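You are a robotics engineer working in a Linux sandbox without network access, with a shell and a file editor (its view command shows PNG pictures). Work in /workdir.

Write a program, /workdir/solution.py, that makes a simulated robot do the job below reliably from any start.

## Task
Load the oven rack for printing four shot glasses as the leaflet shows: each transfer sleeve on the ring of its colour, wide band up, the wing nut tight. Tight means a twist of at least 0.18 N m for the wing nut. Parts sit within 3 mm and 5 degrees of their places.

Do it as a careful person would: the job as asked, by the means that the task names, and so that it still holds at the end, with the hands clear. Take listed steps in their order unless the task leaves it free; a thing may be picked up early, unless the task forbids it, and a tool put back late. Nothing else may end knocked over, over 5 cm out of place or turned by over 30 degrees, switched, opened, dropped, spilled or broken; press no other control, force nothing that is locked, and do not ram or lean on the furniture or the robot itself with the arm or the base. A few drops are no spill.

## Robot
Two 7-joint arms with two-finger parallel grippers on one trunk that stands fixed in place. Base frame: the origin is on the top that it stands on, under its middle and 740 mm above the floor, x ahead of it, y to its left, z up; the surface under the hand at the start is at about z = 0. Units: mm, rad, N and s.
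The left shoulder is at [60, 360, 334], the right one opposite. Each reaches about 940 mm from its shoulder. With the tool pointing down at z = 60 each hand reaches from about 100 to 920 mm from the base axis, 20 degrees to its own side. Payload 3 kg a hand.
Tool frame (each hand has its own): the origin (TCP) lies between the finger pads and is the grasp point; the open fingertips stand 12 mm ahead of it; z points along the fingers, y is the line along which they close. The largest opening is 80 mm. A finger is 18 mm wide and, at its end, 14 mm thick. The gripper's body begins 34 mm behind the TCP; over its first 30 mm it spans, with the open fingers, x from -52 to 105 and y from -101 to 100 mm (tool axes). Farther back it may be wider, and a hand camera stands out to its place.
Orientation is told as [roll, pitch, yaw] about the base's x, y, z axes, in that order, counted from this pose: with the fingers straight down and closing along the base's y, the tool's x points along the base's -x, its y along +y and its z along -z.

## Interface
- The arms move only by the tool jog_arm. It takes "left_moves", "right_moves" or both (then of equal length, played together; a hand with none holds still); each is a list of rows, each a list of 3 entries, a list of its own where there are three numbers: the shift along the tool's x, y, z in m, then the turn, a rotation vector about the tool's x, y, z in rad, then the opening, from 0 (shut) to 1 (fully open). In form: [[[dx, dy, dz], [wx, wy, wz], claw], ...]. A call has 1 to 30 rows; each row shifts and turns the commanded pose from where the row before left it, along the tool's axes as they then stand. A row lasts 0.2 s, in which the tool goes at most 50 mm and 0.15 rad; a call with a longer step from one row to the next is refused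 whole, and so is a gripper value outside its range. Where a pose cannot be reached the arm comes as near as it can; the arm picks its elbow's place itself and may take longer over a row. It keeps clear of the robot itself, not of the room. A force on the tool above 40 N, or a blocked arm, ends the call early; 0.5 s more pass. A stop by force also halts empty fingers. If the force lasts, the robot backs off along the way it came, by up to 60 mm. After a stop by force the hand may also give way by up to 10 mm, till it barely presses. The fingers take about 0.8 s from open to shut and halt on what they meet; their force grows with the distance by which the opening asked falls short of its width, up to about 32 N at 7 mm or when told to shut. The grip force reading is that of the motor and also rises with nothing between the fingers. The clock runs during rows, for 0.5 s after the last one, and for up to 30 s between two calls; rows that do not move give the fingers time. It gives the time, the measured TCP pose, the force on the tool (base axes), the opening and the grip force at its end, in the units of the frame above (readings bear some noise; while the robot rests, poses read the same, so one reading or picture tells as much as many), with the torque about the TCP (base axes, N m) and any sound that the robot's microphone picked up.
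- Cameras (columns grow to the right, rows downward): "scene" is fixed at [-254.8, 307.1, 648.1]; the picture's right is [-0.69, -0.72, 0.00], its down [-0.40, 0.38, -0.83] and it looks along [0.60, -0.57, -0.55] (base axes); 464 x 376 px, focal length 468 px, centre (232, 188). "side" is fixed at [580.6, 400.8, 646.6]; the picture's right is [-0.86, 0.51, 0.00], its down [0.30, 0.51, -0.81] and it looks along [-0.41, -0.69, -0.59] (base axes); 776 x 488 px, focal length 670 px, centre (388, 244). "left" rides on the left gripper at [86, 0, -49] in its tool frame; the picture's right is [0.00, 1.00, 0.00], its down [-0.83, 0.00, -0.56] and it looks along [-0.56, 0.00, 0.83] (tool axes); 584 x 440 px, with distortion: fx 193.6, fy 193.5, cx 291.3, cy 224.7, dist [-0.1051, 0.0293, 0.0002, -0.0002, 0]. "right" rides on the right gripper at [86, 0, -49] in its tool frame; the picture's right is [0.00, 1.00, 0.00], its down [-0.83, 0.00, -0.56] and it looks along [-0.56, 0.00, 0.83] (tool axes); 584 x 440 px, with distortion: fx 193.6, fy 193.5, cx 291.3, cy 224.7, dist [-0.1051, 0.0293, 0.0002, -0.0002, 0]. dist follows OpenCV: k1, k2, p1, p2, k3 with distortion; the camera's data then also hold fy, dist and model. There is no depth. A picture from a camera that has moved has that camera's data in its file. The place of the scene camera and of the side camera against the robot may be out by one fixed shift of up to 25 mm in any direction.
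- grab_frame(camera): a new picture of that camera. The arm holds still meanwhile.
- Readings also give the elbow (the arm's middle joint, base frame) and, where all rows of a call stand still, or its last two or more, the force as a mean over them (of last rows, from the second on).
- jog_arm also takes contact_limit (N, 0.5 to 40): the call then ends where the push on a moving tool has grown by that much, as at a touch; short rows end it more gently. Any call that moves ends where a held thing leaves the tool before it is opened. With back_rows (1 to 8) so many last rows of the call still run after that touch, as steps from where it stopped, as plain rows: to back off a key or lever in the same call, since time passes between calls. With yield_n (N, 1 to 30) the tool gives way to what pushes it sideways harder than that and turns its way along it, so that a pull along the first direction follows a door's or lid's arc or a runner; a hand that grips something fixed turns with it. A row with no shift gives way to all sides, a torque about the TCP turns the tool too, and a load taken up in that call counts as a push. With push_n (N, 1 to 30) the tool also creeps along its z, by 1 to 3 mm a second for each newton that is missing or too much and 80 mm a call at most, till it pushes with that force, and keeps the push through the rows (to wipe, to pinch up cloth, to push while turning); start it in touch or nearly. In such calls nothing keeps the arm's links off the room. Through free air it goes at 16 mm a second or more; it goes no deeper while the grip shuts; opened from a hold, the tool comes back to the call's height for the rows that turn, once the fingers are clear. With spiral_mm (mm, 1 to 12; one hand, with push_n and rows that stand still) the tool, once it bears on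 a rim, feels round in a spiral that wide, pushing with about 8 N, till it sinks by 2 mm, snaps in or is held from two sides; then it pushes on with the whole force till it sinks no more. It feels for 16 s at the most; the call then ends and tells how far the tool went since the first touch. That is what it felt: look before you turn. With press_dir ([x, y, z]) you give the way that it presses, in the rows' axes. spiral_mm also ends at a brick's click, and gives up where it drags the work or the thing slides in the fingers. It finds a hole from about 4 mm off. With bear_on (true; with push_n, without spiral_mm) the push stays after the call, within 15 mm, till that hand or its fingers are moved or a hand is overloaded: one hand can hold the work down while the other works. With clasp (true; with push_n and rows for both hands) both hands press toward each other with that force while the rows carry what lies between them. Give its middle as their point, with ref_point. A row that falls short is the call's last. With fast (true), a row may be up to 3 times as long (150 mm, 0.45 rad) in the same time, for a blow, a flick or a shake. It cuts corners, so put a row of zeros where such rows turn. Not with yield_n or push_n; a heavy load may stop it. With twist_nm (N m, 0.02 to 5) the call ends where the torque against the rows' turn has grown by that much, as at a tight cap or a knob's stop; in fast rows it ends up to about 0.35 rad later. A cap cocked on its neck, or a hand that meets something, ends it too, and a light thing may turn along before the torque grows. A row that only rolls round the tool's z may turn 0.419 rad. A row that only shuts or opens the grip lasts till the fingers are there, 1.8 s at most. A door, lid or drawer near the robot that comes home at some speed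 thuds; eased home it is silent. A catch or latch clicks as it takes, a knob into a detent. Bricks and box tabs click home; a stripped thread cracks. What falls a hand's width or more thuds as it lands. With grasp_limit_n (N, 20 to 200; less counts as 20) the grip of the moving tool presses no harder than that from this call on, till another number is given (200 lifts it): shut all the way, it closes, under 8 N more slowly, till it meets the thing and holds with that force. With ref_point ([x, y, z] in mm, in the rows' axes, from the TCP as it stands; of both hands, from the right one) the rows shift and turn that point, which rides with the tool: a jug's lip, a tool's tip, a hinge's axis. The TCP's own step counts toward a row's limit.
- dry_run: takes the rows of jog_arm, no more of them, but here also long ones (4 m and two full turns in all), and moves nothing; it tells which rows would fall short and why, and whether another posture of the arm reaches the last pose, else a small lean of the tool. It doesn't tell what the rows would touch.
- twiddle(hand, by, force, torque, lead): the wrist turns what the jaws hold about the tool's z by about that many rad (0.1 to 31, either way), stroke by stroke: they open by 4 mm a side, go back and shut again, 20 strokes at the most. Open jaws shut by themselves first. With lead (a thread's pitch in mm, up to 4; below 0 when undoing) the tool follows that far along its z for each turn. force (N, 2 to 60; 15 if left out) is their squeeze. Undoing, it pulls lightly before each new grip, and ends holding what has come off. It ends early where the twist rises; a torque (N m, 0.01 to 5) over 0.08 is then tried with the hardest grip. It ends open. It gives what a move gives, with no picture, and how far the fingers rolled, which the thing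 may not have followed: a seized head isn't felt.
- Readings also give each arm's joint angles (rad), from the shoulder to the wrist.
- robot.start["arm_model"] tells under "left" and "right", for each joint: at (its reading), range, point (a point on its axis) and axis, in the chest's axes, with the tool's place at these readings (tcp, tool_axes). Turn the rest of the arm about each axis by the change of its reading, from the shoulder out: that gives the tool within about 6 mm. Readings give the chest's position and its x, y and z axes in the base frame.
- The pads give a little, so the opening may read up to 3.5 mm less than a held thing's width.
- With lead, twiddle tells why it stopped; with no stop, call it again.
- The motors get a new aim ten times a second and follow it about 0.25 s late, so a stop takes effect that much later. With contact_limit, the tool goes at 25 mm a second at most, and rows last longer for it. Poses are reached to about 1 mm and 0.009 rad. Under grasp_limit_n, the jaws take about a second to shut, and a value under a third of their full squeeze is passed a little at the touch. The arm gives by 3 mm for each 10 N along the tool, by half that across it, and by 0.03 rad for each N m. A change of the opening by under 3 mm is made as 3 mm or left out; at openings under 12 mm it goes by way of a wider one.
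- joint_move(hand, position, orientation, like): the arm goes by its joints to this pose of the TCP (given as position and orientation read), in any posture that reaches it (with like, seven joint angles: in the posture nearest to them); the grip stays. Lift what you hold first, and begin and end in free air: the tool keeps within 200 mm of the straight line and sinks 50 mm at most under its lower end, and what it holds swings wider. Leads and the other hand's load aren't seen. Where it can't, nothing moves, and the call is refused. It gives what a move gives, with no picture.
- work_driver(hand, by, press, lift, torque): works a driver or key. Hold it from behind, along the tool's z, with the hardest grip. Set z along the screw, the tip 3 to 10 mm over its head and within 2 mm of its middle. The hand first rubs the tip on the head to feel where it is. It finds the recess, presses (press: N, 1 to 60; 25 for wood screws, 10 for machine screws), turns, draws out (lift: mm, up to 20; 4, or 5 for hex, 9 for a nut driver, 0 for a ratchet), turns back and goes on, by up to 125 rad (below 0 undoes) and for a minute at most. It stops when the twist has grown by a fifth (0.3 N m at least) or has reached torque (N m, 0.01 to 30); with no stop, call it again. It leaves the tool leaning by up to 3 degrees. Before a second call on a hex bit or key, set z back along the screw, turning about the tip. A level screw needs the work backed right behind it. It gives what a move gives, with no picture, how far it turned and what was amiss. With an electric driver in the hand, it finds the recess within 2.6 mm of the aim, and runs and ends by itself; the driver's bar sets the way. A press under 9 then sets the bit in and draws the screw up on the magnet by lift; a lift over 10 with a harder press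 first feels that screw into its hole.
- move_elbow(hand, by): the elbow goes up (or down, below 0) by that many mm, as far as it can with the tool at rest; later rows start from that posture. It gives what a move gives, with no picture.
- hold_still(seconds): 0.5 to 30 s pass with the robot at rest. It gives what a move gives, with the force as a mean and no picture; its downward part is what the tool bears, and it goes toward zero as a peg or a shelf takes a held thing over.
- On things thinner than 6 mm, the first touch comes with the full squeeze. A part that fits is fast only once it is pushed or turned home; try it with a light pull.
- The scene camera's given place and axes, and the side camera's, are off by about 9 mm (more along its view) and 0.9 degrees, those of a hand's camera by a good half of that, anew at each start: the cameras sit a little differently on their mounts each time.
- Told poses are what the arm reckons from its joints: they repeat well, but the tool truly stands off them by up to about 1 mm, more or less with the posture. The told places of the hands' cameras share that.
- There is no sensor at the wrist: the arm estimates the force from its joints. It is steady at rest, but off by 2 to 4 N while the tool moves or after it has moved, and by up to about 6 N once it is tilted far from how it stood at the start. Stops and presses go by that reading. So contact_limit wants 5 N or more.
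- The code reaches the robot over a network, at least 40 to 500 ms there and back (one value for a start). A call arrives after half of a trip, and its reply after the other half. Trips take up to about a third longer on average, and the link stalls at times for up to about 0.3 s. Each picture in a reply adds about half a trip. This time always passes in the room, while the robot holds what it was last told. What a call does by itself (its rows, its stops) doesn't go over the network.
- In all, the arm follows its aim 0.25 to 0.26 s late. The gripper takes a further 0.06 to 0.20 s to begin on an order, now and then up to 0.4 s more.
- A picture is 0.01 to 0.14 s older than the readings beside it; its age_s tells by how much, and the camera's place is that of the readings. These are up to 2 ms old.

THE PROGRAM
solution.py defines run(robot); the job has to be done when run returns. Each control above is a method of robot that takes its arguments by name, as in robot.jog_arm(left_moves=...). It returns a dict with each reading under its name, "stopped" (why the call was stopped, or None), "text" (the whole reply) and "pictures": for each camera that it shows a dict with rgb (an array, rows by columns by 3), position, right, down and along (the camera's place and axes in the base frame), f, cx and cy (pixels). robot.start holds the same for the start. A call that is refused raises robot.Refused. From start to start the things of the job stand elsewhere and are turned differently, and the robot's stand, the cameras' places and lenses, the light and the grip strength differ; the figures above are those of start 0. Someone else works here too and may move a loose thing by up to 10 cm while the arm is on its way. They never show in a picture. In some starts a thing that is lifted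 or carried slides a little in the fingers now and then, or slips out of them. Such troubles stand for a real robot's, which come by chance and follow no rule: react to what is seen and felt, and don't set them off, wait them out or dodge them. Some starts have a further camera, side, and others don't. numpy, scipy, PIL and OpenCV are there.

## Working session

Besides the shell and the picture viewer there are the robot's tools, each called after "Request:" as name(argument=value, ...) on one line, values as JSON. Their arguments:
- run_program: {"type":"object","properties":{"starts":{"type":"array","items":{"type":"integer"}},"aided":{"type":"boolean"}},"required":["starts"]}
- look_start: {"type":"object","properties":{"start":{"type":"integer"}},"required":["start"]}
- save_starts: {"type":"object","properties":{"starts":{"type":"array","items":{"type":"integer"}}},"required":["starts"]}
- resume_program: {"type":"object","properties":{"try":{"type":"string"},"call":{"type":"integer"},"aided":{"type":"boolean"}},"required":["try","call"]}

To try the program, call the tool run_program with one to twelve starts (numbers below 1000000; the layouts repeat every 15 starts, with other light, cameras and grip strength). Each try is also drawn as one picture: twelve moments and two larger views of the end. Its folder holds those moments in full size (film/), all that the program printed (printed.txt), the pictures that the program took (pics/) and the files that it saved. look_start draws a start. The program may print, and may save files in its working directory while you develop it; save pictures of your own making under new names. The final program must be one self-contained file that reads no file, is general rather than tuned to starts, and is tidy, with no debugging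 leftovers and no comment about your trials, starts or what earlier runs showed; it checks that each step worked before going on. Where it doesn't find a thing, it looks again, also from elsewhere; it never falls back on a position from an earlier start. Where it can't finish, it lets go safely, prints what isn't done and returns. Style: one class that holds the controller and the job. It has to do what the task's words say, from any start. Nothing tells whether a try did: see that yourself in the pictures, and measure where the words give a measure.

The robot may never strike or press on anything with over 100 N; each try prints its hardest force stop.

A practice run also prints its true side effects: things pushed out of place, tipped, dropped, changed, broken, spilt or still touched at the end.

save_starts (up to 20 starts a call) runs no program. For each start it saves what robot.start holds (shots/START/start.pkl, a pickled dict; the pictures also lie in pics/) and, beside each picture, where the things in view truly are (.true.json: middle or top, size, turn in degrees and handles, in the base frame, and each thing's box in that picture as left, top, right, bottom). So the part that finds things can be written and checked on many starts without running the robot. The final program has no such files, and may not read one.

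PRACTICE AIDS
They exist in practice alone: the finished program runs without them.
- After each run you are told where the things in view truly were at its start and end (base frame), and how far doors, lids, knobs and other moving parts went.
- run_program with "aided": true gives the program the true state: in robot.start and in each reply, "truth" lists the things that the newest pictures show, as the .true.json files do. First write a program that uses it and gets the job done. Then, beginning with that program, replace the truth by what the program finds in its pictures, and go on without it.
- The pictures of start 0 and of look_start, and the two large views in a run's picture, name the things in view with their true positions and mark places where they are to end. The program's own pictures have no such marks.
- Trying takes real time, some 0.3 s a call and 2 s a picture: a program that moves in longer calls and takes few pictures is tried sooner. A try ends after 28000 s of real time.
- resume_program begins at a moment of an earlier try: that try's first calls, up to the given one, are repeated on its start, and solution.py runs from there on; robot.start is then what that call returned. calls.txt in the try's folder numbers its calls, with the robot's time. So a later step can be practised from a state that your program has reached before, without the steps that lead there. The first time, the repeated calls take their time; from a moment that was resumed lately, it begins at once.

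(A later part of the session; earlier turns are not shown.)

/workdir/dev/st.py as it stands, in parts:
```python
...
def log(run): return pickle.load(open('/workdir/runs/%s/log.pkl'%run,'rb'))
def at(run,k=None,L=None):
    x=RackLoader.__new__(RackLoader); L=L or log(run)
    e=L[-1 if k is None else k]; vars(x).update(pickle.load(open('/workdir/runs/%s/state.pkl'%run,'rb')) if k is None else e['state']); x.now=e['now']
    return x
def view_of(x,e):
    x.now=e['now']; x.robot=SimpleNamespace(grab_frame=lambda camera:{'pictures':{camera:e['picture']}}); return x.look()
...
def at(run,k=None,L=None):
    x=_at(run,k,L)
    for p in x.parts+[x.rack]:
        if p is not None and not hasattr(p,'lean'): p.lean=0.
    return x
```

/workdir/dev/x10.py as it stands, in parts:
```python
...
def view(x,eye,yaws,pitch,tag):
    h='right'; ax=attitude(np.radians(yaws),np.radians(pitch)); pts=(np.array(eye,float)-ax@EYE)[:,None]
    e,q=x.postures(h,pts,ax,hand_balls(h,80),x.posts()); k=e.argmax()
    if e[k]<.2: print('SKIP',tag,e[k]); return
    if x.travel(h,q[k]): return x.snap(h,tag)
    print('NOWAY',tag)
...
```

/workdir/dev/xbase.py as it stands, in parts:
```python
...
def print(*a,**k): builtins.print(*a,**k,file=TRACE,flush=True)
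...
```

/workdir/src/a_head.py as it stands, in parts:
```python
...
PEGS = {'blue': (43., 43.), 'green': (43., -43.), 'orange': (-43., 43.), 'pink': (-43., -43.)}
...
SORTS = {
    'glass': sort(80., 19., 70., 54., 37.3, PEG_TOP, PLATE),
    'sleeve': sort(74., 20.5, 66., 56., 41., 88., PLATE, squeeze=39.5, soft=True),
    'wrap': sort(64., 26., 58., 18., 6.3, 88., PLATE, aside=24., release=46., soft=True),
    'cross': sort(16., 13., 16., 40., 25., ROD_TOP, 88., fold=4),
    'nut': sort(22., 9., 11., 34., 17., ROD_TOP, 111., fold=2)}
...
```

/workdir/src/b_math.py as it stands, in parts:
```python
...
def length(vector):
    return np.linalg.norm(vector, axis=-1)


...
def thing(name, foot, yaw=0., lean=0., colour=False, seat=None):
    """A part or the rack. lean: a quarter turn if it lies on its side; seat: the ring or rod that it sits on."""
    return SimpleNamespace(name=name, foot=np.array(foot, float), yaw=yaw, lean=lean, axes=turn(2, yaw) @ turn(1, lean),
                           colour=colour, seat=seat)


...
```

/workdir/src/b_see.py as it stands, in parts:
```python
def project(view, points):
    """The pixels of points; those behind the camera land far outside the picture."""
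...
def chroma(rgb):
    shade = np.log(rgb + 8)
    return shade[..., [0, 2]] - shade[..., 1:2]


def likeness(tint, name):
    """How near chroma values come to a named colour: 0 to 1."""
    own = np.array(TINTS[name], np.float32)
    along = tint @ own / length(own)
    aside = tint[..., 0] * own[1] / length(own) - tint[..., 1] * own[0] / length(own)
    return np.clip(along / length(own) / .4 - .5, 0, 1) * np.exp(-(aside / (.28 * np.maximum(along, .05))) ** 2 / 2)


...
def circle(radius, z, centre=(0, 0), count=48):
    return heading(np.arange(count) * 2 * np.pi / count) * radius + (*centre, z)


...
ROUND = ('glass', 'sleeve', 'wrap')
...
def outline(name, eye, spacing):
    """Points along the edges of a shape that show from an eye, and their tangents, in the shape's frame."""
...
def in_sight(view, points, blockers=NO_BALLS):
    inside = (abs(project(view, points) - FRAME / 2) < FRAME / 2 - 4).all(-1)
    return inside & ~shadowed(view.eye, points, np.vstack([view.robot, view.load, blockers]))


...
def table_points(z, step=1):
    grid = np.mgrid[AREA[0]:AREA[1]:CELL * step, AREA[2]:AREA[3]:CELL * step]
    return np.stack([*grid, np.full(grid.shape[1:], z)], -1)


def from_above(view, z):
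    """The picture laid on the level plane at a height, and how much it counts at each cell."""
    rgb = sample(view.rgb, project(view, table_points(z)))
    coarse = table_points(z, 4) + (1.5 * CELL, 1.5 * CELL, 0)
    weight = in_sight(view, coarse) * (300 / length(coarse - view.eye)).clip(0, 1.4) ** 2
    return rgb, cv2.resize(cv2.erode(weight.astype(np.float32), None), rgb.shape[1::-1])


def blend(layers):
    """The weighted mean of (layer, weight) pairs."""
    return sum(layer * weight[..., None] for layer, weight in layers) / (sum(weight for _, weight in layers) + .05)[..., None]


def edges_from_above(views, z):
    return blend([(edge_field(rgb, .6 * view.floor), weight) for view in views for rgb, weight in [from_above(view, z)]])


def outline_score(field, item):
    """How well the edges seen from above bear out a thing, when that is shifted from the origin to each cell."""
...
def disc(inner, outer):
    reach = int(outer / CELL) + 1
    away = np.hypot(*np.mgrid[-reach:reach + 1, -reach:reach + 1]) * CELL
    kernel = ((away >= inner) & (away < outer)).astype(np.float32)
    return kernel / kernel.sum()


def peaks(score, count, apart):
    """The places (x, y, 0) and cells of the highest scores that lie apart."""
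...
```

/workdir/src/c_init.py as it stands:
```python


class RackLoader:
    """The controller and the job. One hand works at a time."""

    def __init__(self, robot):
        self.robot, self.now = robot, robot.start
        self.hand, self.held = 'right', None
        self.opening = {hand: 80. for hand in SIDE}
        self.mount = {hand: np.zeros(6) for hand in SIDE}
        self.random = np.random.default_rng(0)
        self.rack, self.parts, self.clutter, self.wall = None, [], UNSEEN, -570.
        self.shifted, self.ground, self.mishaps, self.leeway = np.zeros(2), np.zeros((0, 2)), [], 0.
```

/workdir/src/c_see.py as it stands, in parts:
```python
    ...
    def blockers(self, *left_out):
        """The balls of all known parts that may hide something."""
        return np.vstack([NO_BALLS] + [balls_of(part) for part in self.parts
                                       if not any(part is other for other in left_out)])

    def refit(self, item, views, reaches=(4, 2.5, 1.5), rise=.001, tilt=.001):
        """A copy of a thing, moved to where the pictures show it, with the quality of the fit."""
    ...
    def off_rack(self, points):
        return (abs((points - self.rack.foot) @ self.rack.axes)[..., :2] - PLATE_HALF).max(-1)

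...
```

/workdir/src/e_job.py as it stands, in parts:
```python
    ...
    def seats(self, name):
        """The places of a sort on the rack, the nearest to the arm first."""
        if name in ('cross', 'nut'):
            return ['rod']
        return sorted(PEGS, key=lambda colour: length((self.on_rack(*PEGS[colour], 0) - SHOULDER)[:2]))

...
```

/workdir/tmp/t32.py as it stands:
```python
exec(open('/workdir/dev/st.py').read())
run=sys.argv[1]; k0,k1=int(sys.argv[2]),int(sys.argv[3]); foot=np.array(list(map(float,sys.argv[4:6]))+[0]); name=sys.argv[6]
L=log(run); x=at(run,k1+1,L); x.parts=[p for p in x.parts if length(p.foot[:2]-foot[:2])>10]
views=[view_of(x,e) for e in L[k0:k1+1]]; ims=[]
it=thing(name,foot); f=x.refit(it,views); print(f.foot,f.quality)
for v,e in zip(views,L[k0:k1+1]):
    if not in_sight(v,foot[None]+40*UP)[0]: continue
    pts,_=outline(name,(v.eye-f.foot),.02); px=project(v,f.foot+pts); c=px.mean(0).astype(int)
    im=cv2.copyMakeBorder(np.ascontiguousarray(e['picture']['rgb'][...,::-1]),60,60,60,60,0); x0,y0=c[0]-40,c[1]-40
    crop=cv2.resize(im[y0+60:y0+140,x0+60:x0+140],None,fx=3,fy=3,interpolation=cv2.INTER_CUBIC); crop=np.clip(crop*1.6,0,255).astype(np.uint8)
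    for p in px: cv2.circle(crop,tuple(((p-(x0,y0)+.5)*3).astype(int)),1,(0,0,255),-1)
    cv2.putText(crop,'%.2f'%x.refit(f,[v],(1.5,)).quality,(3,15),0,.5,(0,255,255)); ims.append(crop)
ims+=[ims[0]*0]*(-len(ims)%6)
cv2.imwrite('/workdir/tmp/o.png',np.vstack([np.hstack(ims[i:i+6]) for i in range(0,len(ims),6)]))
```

```bash
cd /workdir; cp -r src src_033; python tmp/t32.py 033_start48 0 13 131 -512 glass; cat dev/hook.py; cat dev/build.py; cat dev/stat.sh
```

```text
[ 128.46 -513.17   -0.  ] 0.43501895700926396


# ---------- development hook ----------
import pickle, time, builtins, traceback, copy as _copy
np.set_printoptions(precision=2, suppress=True, linewidth=240)
_T = open('trace.txt', 'w')
def say(*a): builtins.print(*a, file=_T, flush=True)
def _brief(o):
    if isinstance(o, SimpleNamespace):
        if hasattr(o, 'rgb'): return 'view'
        if hasattr(o, 'name'): return '<%s%s %s y%.0f%s%s%s>' % (o.name, ':' + o.colour if getattr(o, 'colour', 0) else '', o.foot, np.degrees(o.yaw), ' tilt%.1f' % np.degrees(np.arccos(min(o.axes[2, 2], 1))) if o.axes[2, 2] < .99999 else '', ' q%.2f' % o.quality if hasattr(o, 'quality') else '', ' @' + o.seat if o.seat else '')
        return '{' + ' '.join('%s=%s' % (k, _brief(v)) for k, v in vars(o).items() if k not in ('q',)) + '}'
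    if isinstance(o, (list, tuple)): return '[' + ' '.join(map(_brief, o)) + ']' if len(o) < 6 else '[%d]' % len(o)
    if isinstance(o, np.ndarray): return str(o) if o.size < 10 and o.ndim < 2 else 'arr%s' % (o.shape,)
    if isinstance(o, (float, np.floating)): return '%.2f' % o
    return str(o)
class Rec:
    def __init__(s, r): s.r = r; s.Refused = r.Refused; s.start = r.start; s.n = 0; s.log = []; s.last = 'right'; s.seen = {}; s.truth = []; s.sounds = []
    def __getattr__(s, name):
        def f(**k):
            try: o = getattr(s.r, name)(**k)
            except s.r.Refused as e:
                say('      REFUSED', name, k.get('position'), str(e)[:160]); raise
            s.n += 1
            if name == 'grab_frame':
                c = s.ctl; s.truth = o.get('truth') or []
                s.log.append(dict(n=s.n, picture=o['pictures'][k['camera']], now={a: b for a, b in c.now.items() if a != 'pictures'}, truth=s.truth, stack=list(STACK),
                                  state=_copy.deepcopy({a: b for a, b in vars(c).items() if a not in ('robot', 'now')})))
                say('      #%d pic [%d]' % (s.n, len(s.log) - 1))
                for t in [t for t in s.truth if 'yaw' in t and 'tilt' in t]:
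                    old = s.seen.setdefault(t['name'], [])
                    if not any(length(np.subtract(t['centre'], p[0])) < 1.8 and abs(t['tilt'] - p[1]) < 2 for p in old):
                        if len(s.log) > 8: say('        TRUTH', t['name'], t['centre'], 'yaw', t['yaw'], 'tilt', t['tilt'], t['foot_top_z'])
                        old.append((t['centre'], t['tilt']))
            else:
                if name == 'dry_run': say('      dry', o.get('text')); return o
                h = k.get('hand') or ('left' if 'left_moves' in k else 'right' if 'right_moves' in k else s.last); s.last = h
                ex = {a: b for a, b in k.items() if a not in ('left_moves', 'right_moves', 'hand', 'position', 'orientation', 'like')}
                more = {a: b for a, b in o.items() if not a.startswith(('left', 'right', 'chest', 'stop')) and a not in ('t', 'stopped', 'text', 'pictures', 'truth')}
                say('      #%d %s %s t%.0f' % (s.n, name[:5], h[0], o['t']), o[h + '_position'], np.degrees(o[h + '_orientation']).round().astype(int).tolist(), 'F', o[h + '_force'], 'Tz', o[h + '_wrist_torque'][2], 'w', o[h + '_width'], o[h + '_finger_force'],
                    *(['q', np.round(o[h + '_joint angles'], 1).tolist()] if 'like' in k else []), ex or '', ('STOP ' + str(o['stopped'])[:150]) if o['stopped'] else '', more or '')
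            return o
        return f
STACK = []
def _wrap(name, fn):
    def g(self, *a, **k):
        if name in LOUD: say('%s> %s %s' % (' ' * len(STACK), name, ' '.join(map(_brief, a))))
        STACK.append(name); t = time.time()
        try: r = fn(self, *a, **k)
        finally: STACK.pop()
        if not (name == 'refit' and ('survey' in STACK or 'unchanged' in STACK)): say('%s< %s %s = %s%s' % (' ' * len(STACK), name, '' if name in LOUD else ' '.join(map(_brief, a)), _brief(r), ' (%.0fs)' % (time.time() - t) if time.time() - t > 3 else ''))
        return r
    return g
MUTE = set('in_place topness reading other_arm load roll pose joints jog line grip on_rack posts room_gap arm_ease postures strokes travel_ease route swing travel look blockers off_rack missing seats move_rack goal run has_slid carry_to hangs held_pose'.split())
LOUD = set('plan_next plan_clearing withdraw survey transfer fetch insert deliver tighten shift_rack relay set_down inspect'.split())
for _n, _f in list(vars(RackLoader).items()):
    if callable(_f) and not _n.startswith('_') and _n not in MUTE: setattr(RackLoader, _n, _wrap(_n, _f))
RESUME = None
def run(robot):
    rec = Rec(robot); x = rec.ctl = RackLoader(rec); t = time.time()
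    try:
        if RESUME:
            import base64; vars(x).update(pickle.loads(base64.b64decode(RESUME[0]))); rec.n = RESUME[1]; exec(RESUME[2], dict(globals(), x=x, rec=rec))
        else: x.run()
    except Exception: say(traceback.format_exc()); raise
    finally:
        say('END real %.0f s, robot %.0f s, %d calls, %d pics' % (time.time() - t, x.now['t'], rec.n, len(rec.log)))
        pickle.dump(rec.log, open('log.pkl', 'wb')); pickle.dump({a: b for a, b in vars(x).items() if a not in ('robot', 'now')}, open('state.pkl', 'wb'))
import sys
R=lambda f:open('/workdir/src/'+f).read()
def source(): return ''.join(map(R,['a_head.py','b_math.py','b_see.py','c_init.py','d_move.py','c_see.py','e_job.py','f_tail.py']))
if __name__=='__main__':
    s=source()
    if 'final' not in sys.argv: s+=open('/workdir/dev/hook.py').read()
    if 'resume' in sys.argv:
        import pickle,base64,re
        run,n,code=sys.argv[2],int(sys.argv[3]),open(sys.argv[4]).read()
        L=pickle.load(open('/workdir/runs/%s/log.pkl'%run,'rb')); e=[e for e in L if e['n']<=n][-1]
        T=open('/workdir/runs/%s/trace.txt'%run).read(); extra=0
        print('state of call',e['n'],e['stack'],'-> resume at call',n+extra)
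        s=s.replace('RESUME = None','RESUME = %r'%((base64.b64encode(pickle.dumps(e['state'])),n+extra,code),))
    if 'exp' in sys.argv:
        import pickle,base64
        s=s.replace('RESUME = None','RESUME = %r'%((base64.b64encode(pickle.dumps({})),0,open(sys.argv[2]).read()),))
    compile(s,'solution.py','exec'); open('/workdir/solution.py','w').write(s); print(len(s.split('\n')),'lines')
for r in /workdir/runs/$1*; do t=$r/trace.txt; echo $(basename $r) surveys $(grep -c "> survey" $t) insertfail $(grep -c "< insert  = False" $t) spirals $(grep -c "spiral_mm" $t) relays $(grep -c "> relay" $t) fetchfail $(grep -c "< fetch  = False" $t) delivfail $(grep -c "< deliver  = False" $t) stands $(grep -c "< stand" $t) left $(grep -c "held thing left" $t) leant $(grep -c "leant on" $t) blocked $(grep -c "was blocked" $t) fallen $(grep -c "< spot_fallen" $t) tracebacks $(grep -c Traceback $t); done
```

View /workdir/tmp/o.png

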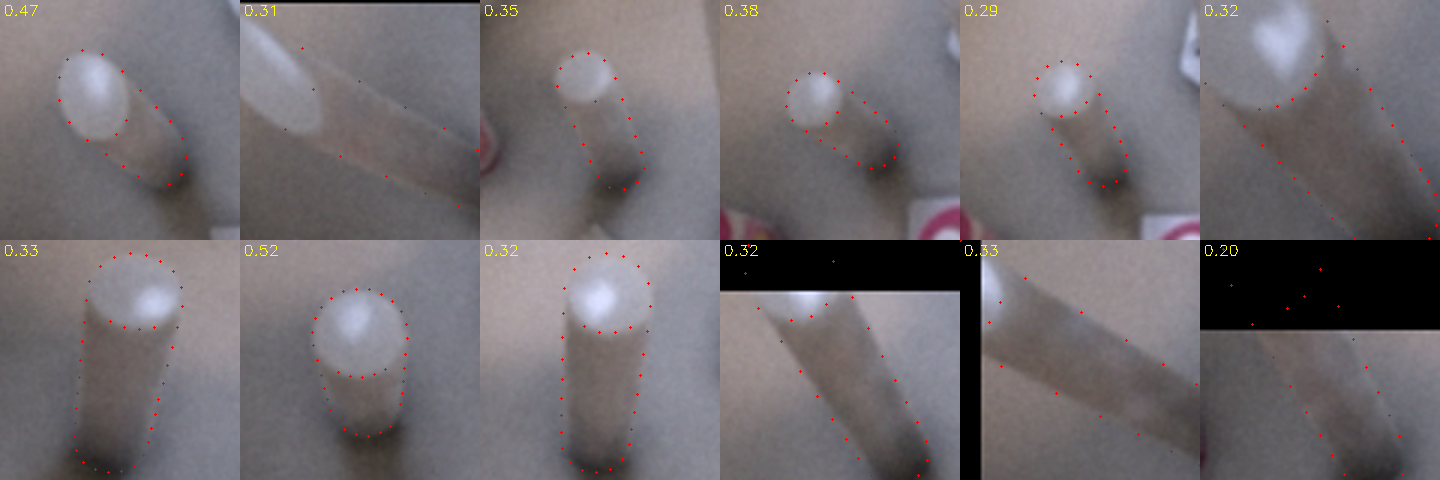

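```bash
cd /workdir; ls runs | tail -60 | tr '\n' ' '; cat > tmp/t33.py <<'EOF'
exec(open('/workdir/dev/st.py').read())
import glob,os
def cands(x,views,name,count):
    z = {'cross': 2., 'nut': 12.}.get(name, SORTS[name].height)
    inside = blend([(np.dstack([chroma(rgb) - view.white, rgb.mean(2) / view.grey]), weight) for view in views for rgb, weight in [from_above(view, z)]])
    inside = cv2.filter2D(inside.astype(np.float32), -1, disc(0, .8 * SORTS[name].radius))
    tint, grey = inside[..., :2], inside[..., 2]
    colours = np.array([likeness(tint, colour) for colour in PEGS])
    suits = {'glass': (grey > .6) & (length(tint) < .25), 'sleeve': colours.max(0) > .3, 'nut': likeness(tint, 'brass') > .3}.get(name, (grey < .75) & (length(tint) < .3))
    yaws, field = [0.] if name in ROUND else np.arange(0, 2 * np.pi / SORTS[name].fold, .08), edges_from_above(views, z)
    scores = np.array([outline_score(field, thing(name, (0, 0, 0), yaw)) for yaw in yaws])
    score, turned, colour = scores.max(0) * (suits & (x.off_rack(table_points(0)) > 5)), scores.argmax(0), colours.argmax(0)
    return [(x.refit(thing(name, foot, yaws[turned[cell]]), views),score[cell]) for foot, cell in peaks(score, count + 3, 25) if score[cell] > .2]
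for run in sys.argv[1:]:
    L=log(run); k1=next(k for k,e in enumerate(L) if 'survey' not in e['stack'])
    x=at(run,k1,L); known=list(x.parts); x.parts=[]
    views=[view_of(x,e) for e in L[:min(k1,12)]]
    T={}
    for e in L[:k1]:
        for t in e['truth']:
            if 'centre' in t: T[tuple(np.round(t['centre'][:2]))]=t['name']
    out=[]
    for name in ('sleeve','wrap','cross','nut','glass'):
        c=cands(x,views,name,len(x.seats(name))); tr=[];fa=[]
        for p,s in c:
            ok=any(length(np.subtract(k,p.foot[:2]))<8 and name in v.replace('_',' ') for k,v in T.items())
            (tr if ok else fa).append((round(p.quality,2),round(float(s),2)))
        x.parts+=[p for p in known if p.name==name]
        out.append('%s T%s F%s'%(name,min(tr or [0]),max(fa or [0])))
    print(run,' | '.join(out),flush=True)
EOF
(python tmp/t33.py $(ls runs | grep '^033') > tmp/a.txt 2>&1 &) ; python tmp/t33.py $(ls runs | grep '^032') > tmp/b.txt 2>&1; sleep 5; cat tmp/a.txt tmp/b.txt | sed 's/np.float64//g'
```

```text
018_start13 018_start14 018_start8 018_start9 019_start0 019_start11 020_start1 021_start0 021_start3 021_start6 022_start0 023_start0 024_start6 025_start1 026_start0 026_start1 026_start13 026_start3 027_start15 027_start16 027_start17 027_start19 027_start20 027_start21 027_start22 027_start23 028_start16 028_start17 028_start20 028_start24 029_start18 029_start20 029_start22 030_start0 030_start10 030_start12 030_start5 030_start6 030_start8 031_start11 031_start12 031_start14 031_start2 031_start9 032_start39 032_start40 032_start41 032_start42 032_start43 032_start44 032_start45 032_start47 033_start41 033_start48 033_start49 033_start50 033_start51 033_start52 033_start53 033_start56 033_start41 sleeve T((0.65), 0.9) F((0.3), 0.3) | wrap T((0.65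), 0.85) F((0.36), 0.43) | cross T((0.85), 0.75) F((0.33), 0.29) | nut T((0.67), 0.43) F0 | glass T((0.56), 0.9) F((0.34), 0.5)
033_start48 sleeve T((0.5), 0.93) F((0.27), 0.27) | wrap T((0.54), 0.87) F((0.33), 0.48) | cross T((0.72), 0.75) F((0.43), 0.26) | nut T((0.55), 0.41) F0 | glass T((0.43), 0.8) F((0.28), 0.45)
033_start49 sleeve T((0.63), 0.91) F((0.3), 0.28) | wrap T((0.65), 0.88) F((0.39), 0.46) | cross T((0.88), 0.75) F((0.27), 0.28) | nut T((0.69), 0.39) F0 | glass T((0.58), 0.52) F((0.3), 0.46)
033_start50 sleeve T((0.61), 0.91) F((0.33), 0.3) | wrap T((0.59), 0.82) F((0.37), 0.46) | cross T((0.83), 0.77) F((0.29), 0.25) | nut T((0.59), 0.4) F0 | glass T((0.66), 0.77) F((0.33), 0.47)
033_start51 sleeve T((0.67), 0.9) F((0.32), 0.22) | wrap T((0.62), 0.91) F((0.38), 0.5) | cross T((0.89), 0.78) F((0.32), 0.33) | nut T((0.66), 0.43) F((0.4), 0.21) | glass T((0.68), 0.84) F((0.32), 0.36)
033_start52 sleeve T((0.64), 0.91) F((0.36), 0.35) | wrap T((0.75), 0.92) F((0.39), 0.51) | cross T((0.87), 0.76) F((0.34), 0.25) | nut T((0.69), 0.4) F0 | glass T((0.74), 0.71) F((0.33), 0.36)
033_start53 sleeve T((0.64), 0.94) F((0.31), 0.38) | wrap T((0.62), 0.91) F((0.36), 0.51) | cross T((0.87), 0.79) F((0.46), 0.26) | nut T((0.63), 0.41) F0 | glass T((0.68), 0.81) F((0.31), 0.47)
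033_start56 sleeve T((0.67), 0.91) F((0.31), 0.31) | wrap T((0.61), 0.84) F((0.4), 0.43) | cross T((0.87), 0.74) F((0.32), 0.35) | nut T((0.69), 0.5) F0 | glass T((0.67), 0.7) F((0.36), 0.38)
032_start39 sleeve T((0.57), 0.9) F((0.32), 0.32) | wrap T((0.59), 0.88) F((0.35), 0.39) | cross T((0.83), 0.77) F((0.52), 0.28) | nut T((0.65), 0.45) F((0.45), 0.21) | glass T((0.69), 0.75) F((0.31), 0.5)
032_start40 sleeve T((0.57), 0.92) F((0.28), 0.27) | wrap T((0.59), 0.89) F((0.36), 0.52) | cross T((0.86), 0.78) F((0.33), 0.31) | nut T((0.62), 0.41) F0 | glass T((0.63), 0.83) F((0.31), 0.38)
032_start41 sleeve T((0.54), 0.89) F((0.3), 0.34) | wrap T((0.57), 0.92) F((0.35), 0.39) | cross T((0.8), 0.74) F((0.33), 0.29) | nut T((0.62), 0.45) F0 | glass T((0.52), 0.89) F((0.33), 0.52)
032_start42 sleeve T((0.6), 0.9) F((0.33), 0.31) | wrap T((0.67), 0.94) F((0.36), 0.4) | cross T((0.89), 0.8) F((0.32), 0.29) | nut T((0.67), 0.44) F0 | glass T((0.68), 0.8) F((0.31), 0.48)
032_start43 sleeve T((0.62), 0.73) F((0.31), 0.24) | wrap T((0.61), 0.79) F((0.37), 0.4) | cross T((0.8), 0.68) F((0.32), 0.29) | nut T((0.68), 0.45) F0 | glass T((0.64), 0.66) F((0.34), 0.39)
032_start44 sleeve T((0.63), 0.86) F((0.34), 0.35) | wrap T((0.62), 0.91) F((0.36), 0.45) | cross T((0.88), 0.78) F((0.27), 0.31) | nut T((0.7), 0.45) F0 | glass T((0.65), 0.61) F((0.3), 0.38)
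032_start45 sleeve T((0.57), 0.92) F((0.26), 0.25) | wrap T((0.67), 0.86) F((0.35), 0.57) | cross T((0.86), 0.72) F((0.24), 0.32) | nut T((0.68), 0.46) F0 | glass T((0.73), 0.82) F((0.29), 0.42)
032_start47 sleeve T((0.48), 0.87) F0 | wrap T((0.6), 0.9) F((0.33), 0.52) | cross T((0.73), 0.74) F((0.23), 0.29) | nut T((0.6), 0.39) F0 | glass T((0.66), 0.82) F((0.27), 0.44)
```

```bash
cd /workdir; for n in glass sleeve wrap cross nut; do echo $n; for r in runs/03[23]*; do grep -B1 "< sight <$n" $r/trace.txt | grep "< refit" | sed 's/.* q\([0-9.]*\).*/\1/' ; done | sort -n | head -12 | tr '\n' ' '; echo; done; grep -B1 "< sight .*False" runs/0[23]*/trace.txt | grep "refit" | sed 's/\(runs[^ ]*\) .*= /\1 /' | tail -30
```

```text
glass
0.38 0.40 0.41 0.43 0.43 0.46 0.47 0.48 0.48 0.49 0.49 0.49 
sleeve
0.03 0.07 0.45 0.46 0.46 0.47 0.48 0.48 0.48 0.49 0.49 0.50 
wrap
0.50 0.50 0.50 0.51 0.51 0.52 0.53 0.53 0.54 0.54 0.54 0.55 
cross
0.12 0.62 0.67 0.67 0.70 0.70 0.73 0.73 0.74 0.75 0.75 0.75 
nut
0.54 0.61 0.65 0.65 0.65 0.67 0.67 0.67 0.68 0.68 0.68 0.69 
runs/020_start1/trace.txt- <sleeve:blue [ 302.35 -535.43   -0.  ] y-0 q0.10>
runs/021_start0/trace.txt- <sleeve:pink [ 157.39 -494.97    0.  ] y-0 q0.06>
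runs/027_start15/trace.txt- <sleeve:green [ 463.95 -523.01   -0.  ] y0 q0.04>
runs/027_start23/trace.txt- <sleeve:green [ 502.86 -579.42   -0.  ] y0 q0.07>
runs/031_start12/trace.txt- <glass [ 502.28 -426.29   19.  ] y-130 tilt90.0 q0.24>
runs/031_start14/trace.txt- <wrap [ 321.63 -232.37   26.  ] y106 tilt90.0 q0.25>
runs/031_start9/trace.txt- <sleeve:orange [ 161.14 -596.44   -0.  ] y-157 q0.11>
runs/032_start44/trace.txt- <sleeve:blue [ 245.49 -593.68    0.  ] y0 q0.07>
runs/033_start41/trace.txt- <cross [ 421.79 -225.21   -0.  ] y50 q0.12>
runs/033_start53/trace.txt- <sleeve:orange [ 295.19 -527.73   -0.  ] y-0 q0.03>
```

```bash
cd /workdir; for n in glass sleeve wrap cross nut; do echo $n; for r in runs/03[23]*; do grep -B1 "< deliver" $r/trace.txt | grep "< refit <$n" | sed 's/.* q\([0-9.]*\).*/\1/' ; done | sort -n | head -8 | tr '\n' ' '; echo; done; echo held; grep -h "< measure_held" runs/03[23]*/trace.txt | sed 's/.*= \[\([0-9.]*\) .*/\1/' | sort -n | head -30 | tr '\n' ' '; echo; echo rack;  grep -h "< refit <rack" runs/03[23]*/trace.txt | sed 's/.* q\([0-9.]*\).*/\1/' | sort -n | head -30 | tr '\n' ' '; echo; grep -n "sight <glass \[ *1[23][0-9]" -B2 runs/033_start48/trace.txt | cut -c1-200
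```

```text
glass
0.54 0.55 0.59 0.64 0.64 0.66 0.66 0.68 
sleeve
0.32 0.32 0.32 0.33 0.35 0.35 0.35 0.35 
wrap
0.38 0.41 0.43 0.44 0.44 0.45 0.45 0.47 
cross
0.26 0.26 0.28 0.28 0.28 0.29 0.29 0.29 
nut
0.69 0.72 0.72 0.73 0.76 0.76 0.78 0.78 
held
0.35 0.35 0.36 0.37 0.37 0.39 0.39 0.39 0.39 0.39 0.40 0.40 0.40 0.40 0.40 0.40 0.41 0.41 0.41 0.41 0.41 0.42 0.42 0.42 0.42 0.42 0.42 0.43 0.43 0.43 
rack
0.17 0.62 0.65 0.65 0.66 0.67 0.68 0.68 0.68 0.69 0.70 0.70 0.70 0.70 0.71 0.71 0.71 0.72 0.73 0.73 0.73 0.73 0.73 0.73 0.74 0.74 0.74 0.74 0.74 0.74 
650-      #297 pic [111]
651-     < refit <glass [ 128.86 -513.78   -0.  ] y0 q0.45> [view] [6 4 2.50 1.50] = <glass [ 128.7  -511.98   -0.  ] y0 q0.72>
652:    < sight <glass [ 128.7  -511.98   -0.  ] y0 q0.45> = True
--
654-      #299 pic [112]
655-     < refit <glass [ 128.7  -511.98   -0.  ] y0 q0.45> [view] [6 4 2.50 1.50] = <glass [ 129.07 -512.22    0.  ] y-0 q0.64>
656:    < sight <glass [ 129.07 -512.22    0.  ] y-0 q0.45> = True
```

```bash
cd /workdir; cat > tmp/t34.py <<'EOF'
exec(open('/workdir/dev/st.py').read())
import re
ims=[]
for run in sys.argv[1:]:
    L=log(run); T=open('/workdir/runs/%s/trace.txt'%run).read().split('\n')
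    for i,l in enumerate(T):
        if '< deliver' in l and '< refit <sleeve' in T[i-1]:
            q=float(re.findall(r' q([0-9.]+)',T[i-1])[-1])
            j=i
            while ' pic [' not in T[j]: j-=1
            k=int(re.findall(r'pic \[(\d+)',T[j])[0])
            if q<.37 and len(ims)<12:
                x=at(run,k,L); v=view_of(x,L[k]); foot=np.array(re.findall(r'<sleeve \[([^\]]*)\]',T[i-1])[-1].split(),float)
                pts,_=outline('sleeve',v.eye-foot,.02); seen=in_sight(v,foot+pts,x.blockers()); px=project(v,foot+pts); c=px.mean(0).astype(int)
                im=cv2.copyMakeBorder(np.ascontiguousarray(L[k]['picture']['rgb'][...,::-1]),90,90,90,90,0); x0,y0=c[0]-60,c[1]-60
                crop=cv2.resize(im[y0+90:y0+210,x0+90:x0+210],None,fx=2.5,fy=2.5,interpolation=cv2.INTER_CUBIC); crop=np.clip(crop*1.3,0,255).astype(np.uint8)
                for p,s in zip(px,seen): cv2.circle(crop,tuple(((p-(x0,y0)+.5)*2.5).astype(int)),1,(0,0,255) if s else (255,255,0),-1)
                cv2.putText(crop,'%s %.2f'%(run,q),(3,15),0,.5,(0,255,255)); ims.append(crop)
ims+=[ims[0]*0]*(-len(ims)%4)
cv2.imwrite('/workdir/tmp/o.png',np.vstack([np.hstack(ims[i:i+4]) for i in range(0,len(ims),4)]))
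EOF
python tmp/t34.py $(ls runs | grep '^03[23]')
```

```text
Traceback (most recent call last):
  File "/workdir/tmp/t34.py", line 13, in <module>
    x=at(run,k,L); v=view_of(x,L[k]); foot=np.array(re.findall(r'<sleeve \[([^\]]*)\]',T[i-1])[-1].split(),float)
                                                    ~~~~~~~~~~~~~~~~~~~~~~~~~~~~~~~~~~~~~~~~~~^^^^
IndexError: list index out of range
```

View /workdir/tmp/o.png

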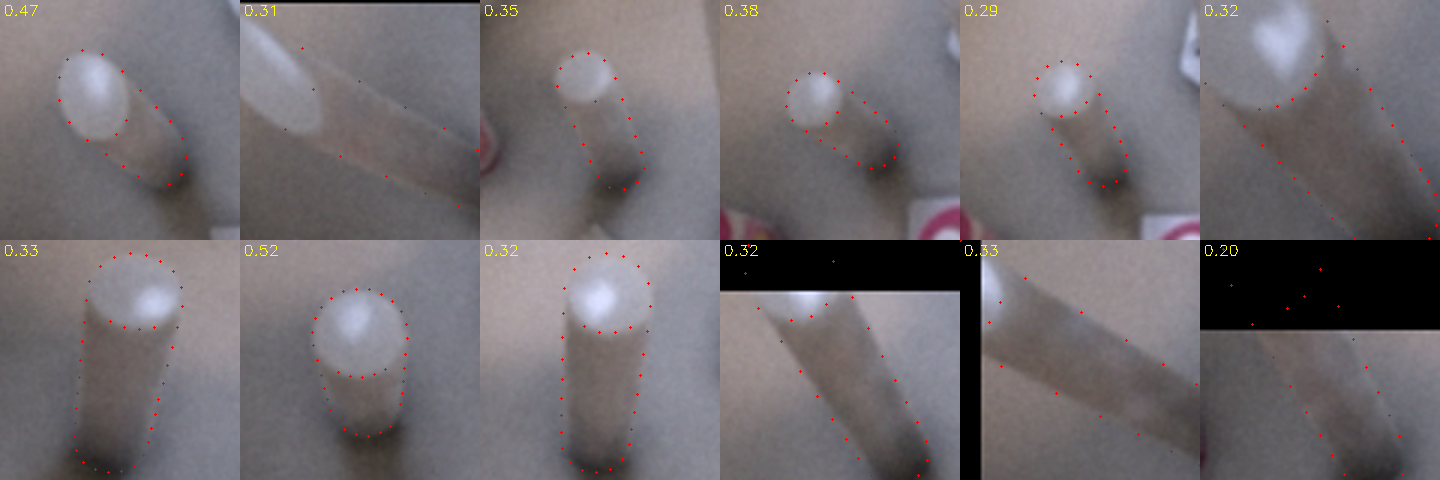

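```bash
cd /workdir; sed -i "s/r'<sleeve \\\\\[/r'<sleeve[:a-z]* \\\\[/" tmp/t34.py; grep -n "foot=np" tmp/t34.py | cut -c1-200; python tmp/t34.py $(ls runs | grep '^03[23]')
```

```text
13:                x=at(run,k,L); v=view_of(x,L[k]); foot=np.array(re.findall(r'<sleeve[:a-z]* \[([^\]]*)\]',T[i-1])[-1].split(),float)
```

View /workdir/tmp/o.png

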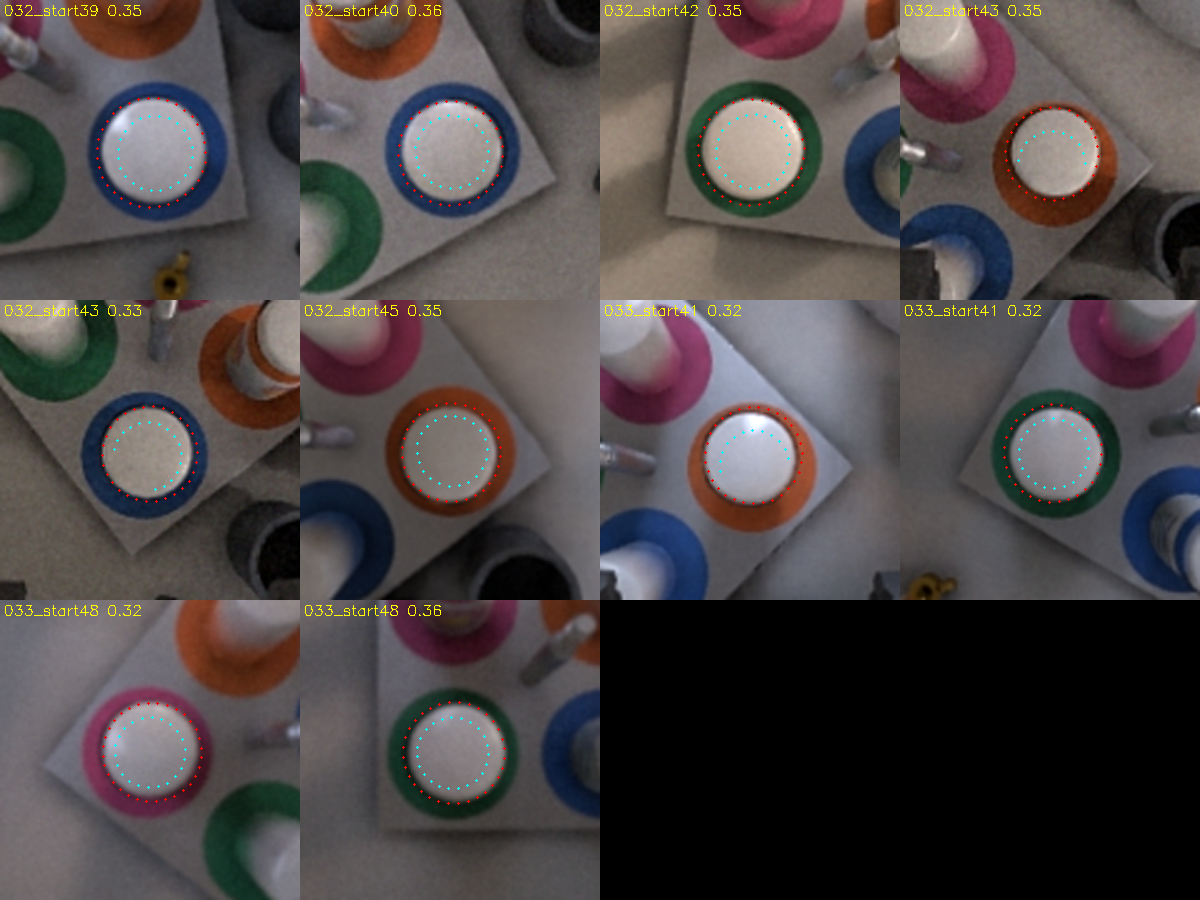

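```bash
cd /workdir; grep -n "STOP" runs/033_start49/trace.txt | cut -c1-330 | head; n=$(grep -n "STOP" runs/033_start49/trace.txt | grep joint | head -1 | cut -d: -f1); sed -n "$((n-8)),$((n+14))p" runs/033_start49/trace.txt | cut -c1-260
```

```text
225:      #100 jog_a r t140 [287.8, -526.1, 161.5] [0, 34, 30] F [1.6, -2.3, 0.7] Tz -0.25 w 0.0 14.6  STOP stopped in row 4 (right hand): the held thing left the tool; the commanded pose is now the measured one 
578:      #205 jog_a r t348 [256.8, -566.0, 23.5] [0, -15, 1] F [0.6, -0.3, 0.7] Tz 0.15 w 36.8 19.4 {'contact_limit': 6} STOP stopped in row 2 (right hand): the force on the tool changed by as much as was asked; the commanded pose now lies on the row's line, as far along as t 
645:      #227 joint r t403 [-0.4, -529.1, 184.2] [5, 75, -161] F [0.5, -1.9, -3.0] Tz 0.27 w 37.1 19.7 q [-0.9, -0.8, -1.7, 2.8, -0.0, 1.5, 0.8]  STOP stopped (right hand): the arm was blocked; the commanded pose is now the measured one {'the right wrist leant on something, up to 40 N': ''}
648:      #228 joint r t404 [-0.4, -530.0, 185.2] [4, 75, -161] F [-0.1, -0.9, -2.9] Tz 0.16 w 37.1 19.6 q [-1.0, -0.8, -1.7, 2.8, -0.0, 1.5, 0.8]  STOP stopped (right hand): the arm was blocked; the commanded pose is now the measured one {'the right wrist leant on something, up to 23 N': ''}
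651:      #229 jog_a r t410 [0.0, -528.9, 65.4] [4, 75, -161] F [1.2, -1.0, 0.4] Tz 0.21 w 37.1 19.7 {'contact_limit': 6} STOP stopped in row 7 (right hand): the force on the tool changed by as much as was asked; the commanded pose now lies on the row's line, as far along as t 
654:      #232 joint r t417 [-30.2, -521.8, 189.7] [1, 74, -162] F [1.6, -0.5, -2.3] Tz 0.15 w 53.9 0.1 q [-0.9, -0.7, -1.7, 2.7, -0.0, 1.6, 0.7]  STOP stopped (right hand): the force on the tool passed its limit at 40 N (the readings are from after the stop); the commanded pose is now the measured on {'the right wrist leant on 
    < measure_held view = [0.55 [-0.45  0.55  0.11 -0.37  0.08  0.  ]]
   < fetch  = True (10s)
   > deliver <glass [ 238.54 -566.61   19.  ] y0 tilt90.0 q0.78> <glass [ 145. -565.    0.] y-67> {yaw=3.14 pitch=1.54 ease=0.61 hover=[  65.   -565.03  105.  ]} 0.00
      #222 joint r t392 [268.5, -536.8, 379.3] [-2, 37, -162] F [0.4, -1.1, -1.6] Tz 0.16 w 37.1 19.9 q [-1.4, -1.1, 0.2, 2.9, 0.8, 1.5, 1.4]   
      #223 joint r t394 [202.4, -521.6, 379.3] [-11, 34, 172] F [1.1, -1.4, -2.0] Tz 0.26 w 37.1 19.5 q [-1.9, -1.4, 0.3, 2.9, 0.8, 1.9, 1.5]   
      #224 joint r t397 [-258.9, -182.6, 181.7] [6, 23, 135] F [-0.2, -1.8, -0.4] Tz 0.22 w 37.1 19.7 q [-2.3, -0.6, -1.4, 2.6, -0.4, 1.1, 0.6]   
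      #225 joint r t400 [-53.8, -453.5, 184.8] [-52, 41, 160] F [0.4, 0.2, -1.9] Tz -0.1 w 37.1 20.5 q [-1.3, -0.4, -1.3, 2.8, -0.3, 1.6, 1.0]   
      #226 joint r t402 [-13.9, -520.9, 186.3] [4, 73, -160] F [0.7, 0.4, -3.3] Tz 0.04 w 37.1 19.5 q [-1.0, -0.8, -1.7, 2.8, -0.1, 1.5, 0.8]   
      #227 joint r t403 [-0.4, -529.1, 184.2] [5, 75, -161] F [0.5, -1.9, -3.0] Tz 0.27 w 37.1 19.7 q [-0.9, -0.8, -1.7, 2.8, -0.0, 1.5, 0.8]  STOP stopped (right hand): the arm was blocked; the commanded pose is now the measured one {'the right wrist leant on
   < deliver  = False (19s)
   > deliver <glass [ 238.54 -566.61   19.  ] y0 tilt90.0 q0.78> <glass [ 238.54 -566.61   19.  ] y0 tilt90.0 q0.78> {yaw=3.15 pitch=-0.03 ease=1.02 hover=[ 239.72 -565.54  165.  ]} 0.00
      #228 joint r t404 [-0.4, -530.0, 185.2] [4, 75, -161] F [-0.1, -0.9, -2.9] Tz 0.16 w 37.1 19.6 q [-1.0, -0.8, -1.7, 2.8, -0.0, 1.5, 0.8]  STOP stopped (right hand): the arm was blocked; the commanded pose is now the measured one {'the right wrist leant o
   < deliver  = False
> withdraw 
      #229 jog_a r t410 [0.0, -528.9, 65.4] [4, 75, -161] F [1.2, -1.0, 0.4] Tz 0.21 w 37.1 19.7 {'contact_limit': 6} STOP stopped in row 7 (right hand): the force on the tool changed by as much as was asked; the commanded pose now lies on the row's line, as f
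      #230 jog_a r t411 [-0.9, -529.0, 65.3] [4, 75, -161] F [1.1, -0.7, -0.7] Tz 0.26 w 53.9 0.0   
      #231 jog_a r t416 [-0.5, -529.4, 180.3] [4, 75, -161] F [1.0, -0.7, -0.9] Tz -0.08 w 53.9 0.0 {'contact_limit': 15}  
      #232 joint r t417 [-30.2, -521.8, 189.7] [1, 74, -162] F [1.6, -0.5, -2.3] Tz 0.15 w 53.9 0.1 q [-0.9, -0.7, -1.7, 2.7, -0.0, 1.6, 0.7]  STOP stopped (right hand): the force on the tool passed its limit at 40 N (the readings are from after the stop); the
< withdraw  = None (5s)
END real 413 s, robot 417 s, 232 calls, 68 pics
```

```bash
cd /workdir; grep -h "REFUSED" runs/03[23]*/trace.txt | sed 's/.*\] //' | cut -c1-150 | sort | uniq -c | sort -rn | head; grep -n "REFUSED" -B2 -A2 runs/033_start56/trace.txt | cut -c1-250 | head -40
```

```text
     63 it found no way there; nothing moved
70-   > deliver <glass [ 429.41 -511.02   -0.  ] y-0 q0.71> <glass [ 249.46 -341.94    8.  ] y1 @orange> {yaw=0.80 pitch=0.73 ease=0.93 hover=[ 305.07 -284.43  105.  ]} -1.68
71-      #33 joint r t62 [387.9, -382.9, 267.4] [6, 31, 174] F [1.4, 1.9, 2.8] Tz -0.22 w 36.9 44.0 q [-0.8, -0.6, 0.5, 2.7, -2.5, -0.4, -0.6]   
72:      REFUSED joint_move [441.8506355159125, 40.5335660190098, 356.83752589886444] it found no way there; nothing moved
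73-      #34 joint r t64 [517.9, -156.1, 213.8] [-30, 39, 134] F [1.2, 1.2, 4.1] Tz -0.12 w 36.9 44.2 q [-0.8, -0.1, 1.2, 2.5, -2.0, 0.3, -0.2]   
74-      #35 joint r t66 [441.5, 40.5, 357.5] [-47, 5, 95] F [2.9, 0.9, 2.7] Tz -0.26 w 36.9 44.2 q [-1.0, 0.4, 2.0, 2.3, -1.4, 1.0, 0.1]   
--
484-      #191 joint r t239 [548.5, -597.8, 307.7] [25, 2, -128] F [4.2, 1.4, 3.3] Tz -0.2 w 40.6 7.3 q [-1.8, -0.5, 1.3, 2.4, 0.9, 0.6, 1.2]   
485-      #192 joint r t241 [463.9, -517.7, 410.1] [-16, 0, -72] F [1.8, 1.2, 0.4] Tz 0.1 w 40.6 7.7 q [-1.5, -0.5, 1.0, 2.1, 0.2, 1.5, 0.6]   
486:      REFUSED joint_move [379.20817250178095, -419.9908846518144, 188.14518786277512] it found no way there; nothing moved
487-      #193 joint r t242 [409.3, -499.5, 237.8] [-23, 28, -43] F [2.4, 1.7, 0.8] Tz 0.1 w 40.6 7.0 q [-1.6, -0.0, 1.3, 2.3, -0.1, 1.4, 0.4]   
488:      REFUSED joint_move [379.20817250178095, -419.9908846518144, 188.14518786277512] it found no way there; nothing moved
489-      #194 joint r t244 [387.8, -460.7, 194.9] [-13, 37, -19] F [2.9, 1.8, 0.0] Tz 0.12 w 40.6 8.1 q [-1.7, 0.1, 1.5, 2.4, -0.3, 1.4, 0.2]   
490-      #195 joint r t245 [379.0, -420.3, 188.6] [0, 34, 8] F [1.9, 2.4, 1.6] Tz 0.06 w 40.6 7.0 q [-1.9, 0.4, 1.8, 2.5, -0.5, 1.4, 0.1]   
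--
540-      #211 joint r t268 [491.7, -624.3, 174.7] [-25, 56, 84] F [1.4, 2.6, 6.3] Tz -0.42 w 55.9 0.0 q [0.8, 0.3, -1.2, 2.5, -2.1, 0.5, -0.1]   
541-      #212 joint r t270 [317.5, -622.8, 186.9] [-19, 51, 73] F [0.8, 2.6, 5.8] Tz -0.25 w 55.9 0.0 q [1.3, 0.8, -1.8, 2.8, -2.2, -0.0, 0.4]   
542:      REFUSED joint_move [102.46796975603061, -582.105831728077, 175.14518786277424] it found no way there; nothing moved
543-      #213 joint r t271 [207.5, -618.5, 167.0] [-11, 39, 57] F [1.2, 0.9, 4.3] Tz -0.13 w 55.9 0.1 q [1.0, 0.8, -1.8, 2.8, -2.4, -0.3, 0.7]   
544:      REFUSED joint_move [102.46796975603061, -582.105831728077, 175.14518786277424] it found no way there; nothing moved
545-      #214 joint r t272 [153.0, -603.3, 166.9] [-6, 35, 48] F [2.5, 2.5, 4.3] Tz -0.04 w 55.9 0.2 q [0.9, 0.8, -1.9, 2.8, -2.5, -0.4, 0.8]   
546:      REFUSED joint_move [102.46796975603061, -582.105831728077, 175.14518786277424] it found no way there; nothing moved
547:      REFUSED joint_move [102.46796975603061, -582.105831728077, 175.14518786277424] it found no way there; nothing moved
548-      #215 joint r t273 [128.2, -592.7, 168.9] [-3, 34, 43] F [1.2, 2.4, 3.4] Tz 0.08 w 55.9 0.0 q [0.9, 0.8, -1.9, 2.8, -2.6, -0.5, 0.9]   
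549:      REFUSED joint_move [102.46796975603061, -582.105831728077, 175.14518786277424] it found no way there; nothing moved
550:      REFUSED joint_move [115.38068844704243, -587.2169368664503, 171.6343372810995] it found no way there; nothing moved
551:      REFUSED joint_move [102.46796975603061, -582.105831728077, 175.14518786277424] it found no way there; nothing moved
552:      REFUSED joint_move [115.38068844704243, -587.2169368664503, 171.6343372810995] it found no way there; nothing moved
553-      #216 joint r t274 [121.7, -589.9, 170.2] [-2, 34, 41] F [1.4, 2.1, 4.2] Tz 0.07 w 55.9 0.1 q [0.9, 0.8, -1.9, 2.8, -2.6, -0.5, 0.9]   
554:      REFUSED joint_move [115.38068844704243, -587.2169368664503, 171.6343372810995] it found no way there; nothing moved
555-   < fetch  = False (7s)
556-      #217 jog_a r t275 [121.8, -590.0, 170.2] [-2, 34, 41] F [1.6, 2.3, 4.4] Tz 0.08 w 55.9 0.1   
--
628-      #253 joint r t337 [200.5, -521.1, 215.2] [-28, 34, -25] F [0.4, 4.0, 1.1] Tz 0.19 w 41.0 9.3 q [0.1, -0.6, -0.6, 2.9, -0.7, 1.5, 0.3]   
629-      #254 joint r t339 [341.6, -571.4, 293.6] [-48, 35, -62] F [1.9, 3.6, -0.5] Tz 0.12 w 41.0 9.6 q [0.6, 0.1, -1.0, 2.2, -0.3, 1.8, 0.4]   
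630:      REFUSED joint_move [395.73782703703546, -348.347352545888, 291.49071345181187] it found no way there; nothing moved
631-      #255 joint r t341 [311.9, -435.9, 244.7] [-35, 61, -79] F [3.1, 2.1, -2.1] Tz 0.12 w 41.0 9.2 q [1.0, 0.4, -1.5, 2.4, 0.4, 2.0, 0.1]   
632-      #256 joint r t343 [395.7, -347.8, 292.1] [36, 44, -36] F [2.6, 1.0, -3.6] Tz 0.07 w 41.0 9.7 q [1.4, 0.9, -2.0, 2.5, 1.1, 2.1, -0.2]   
--
1111-   < fetch  = True (6s)
1112-   > deliver <nut [ 442.08 -448.61   -0.  ] y144 q0.70> <nut [ 293.03 -383.99  111.37] y1 @rod> {yaw=6.04 pitch=0.45 ease=1.38 hover=[ 331.82 -393.76  148.  ]} 6.04
```

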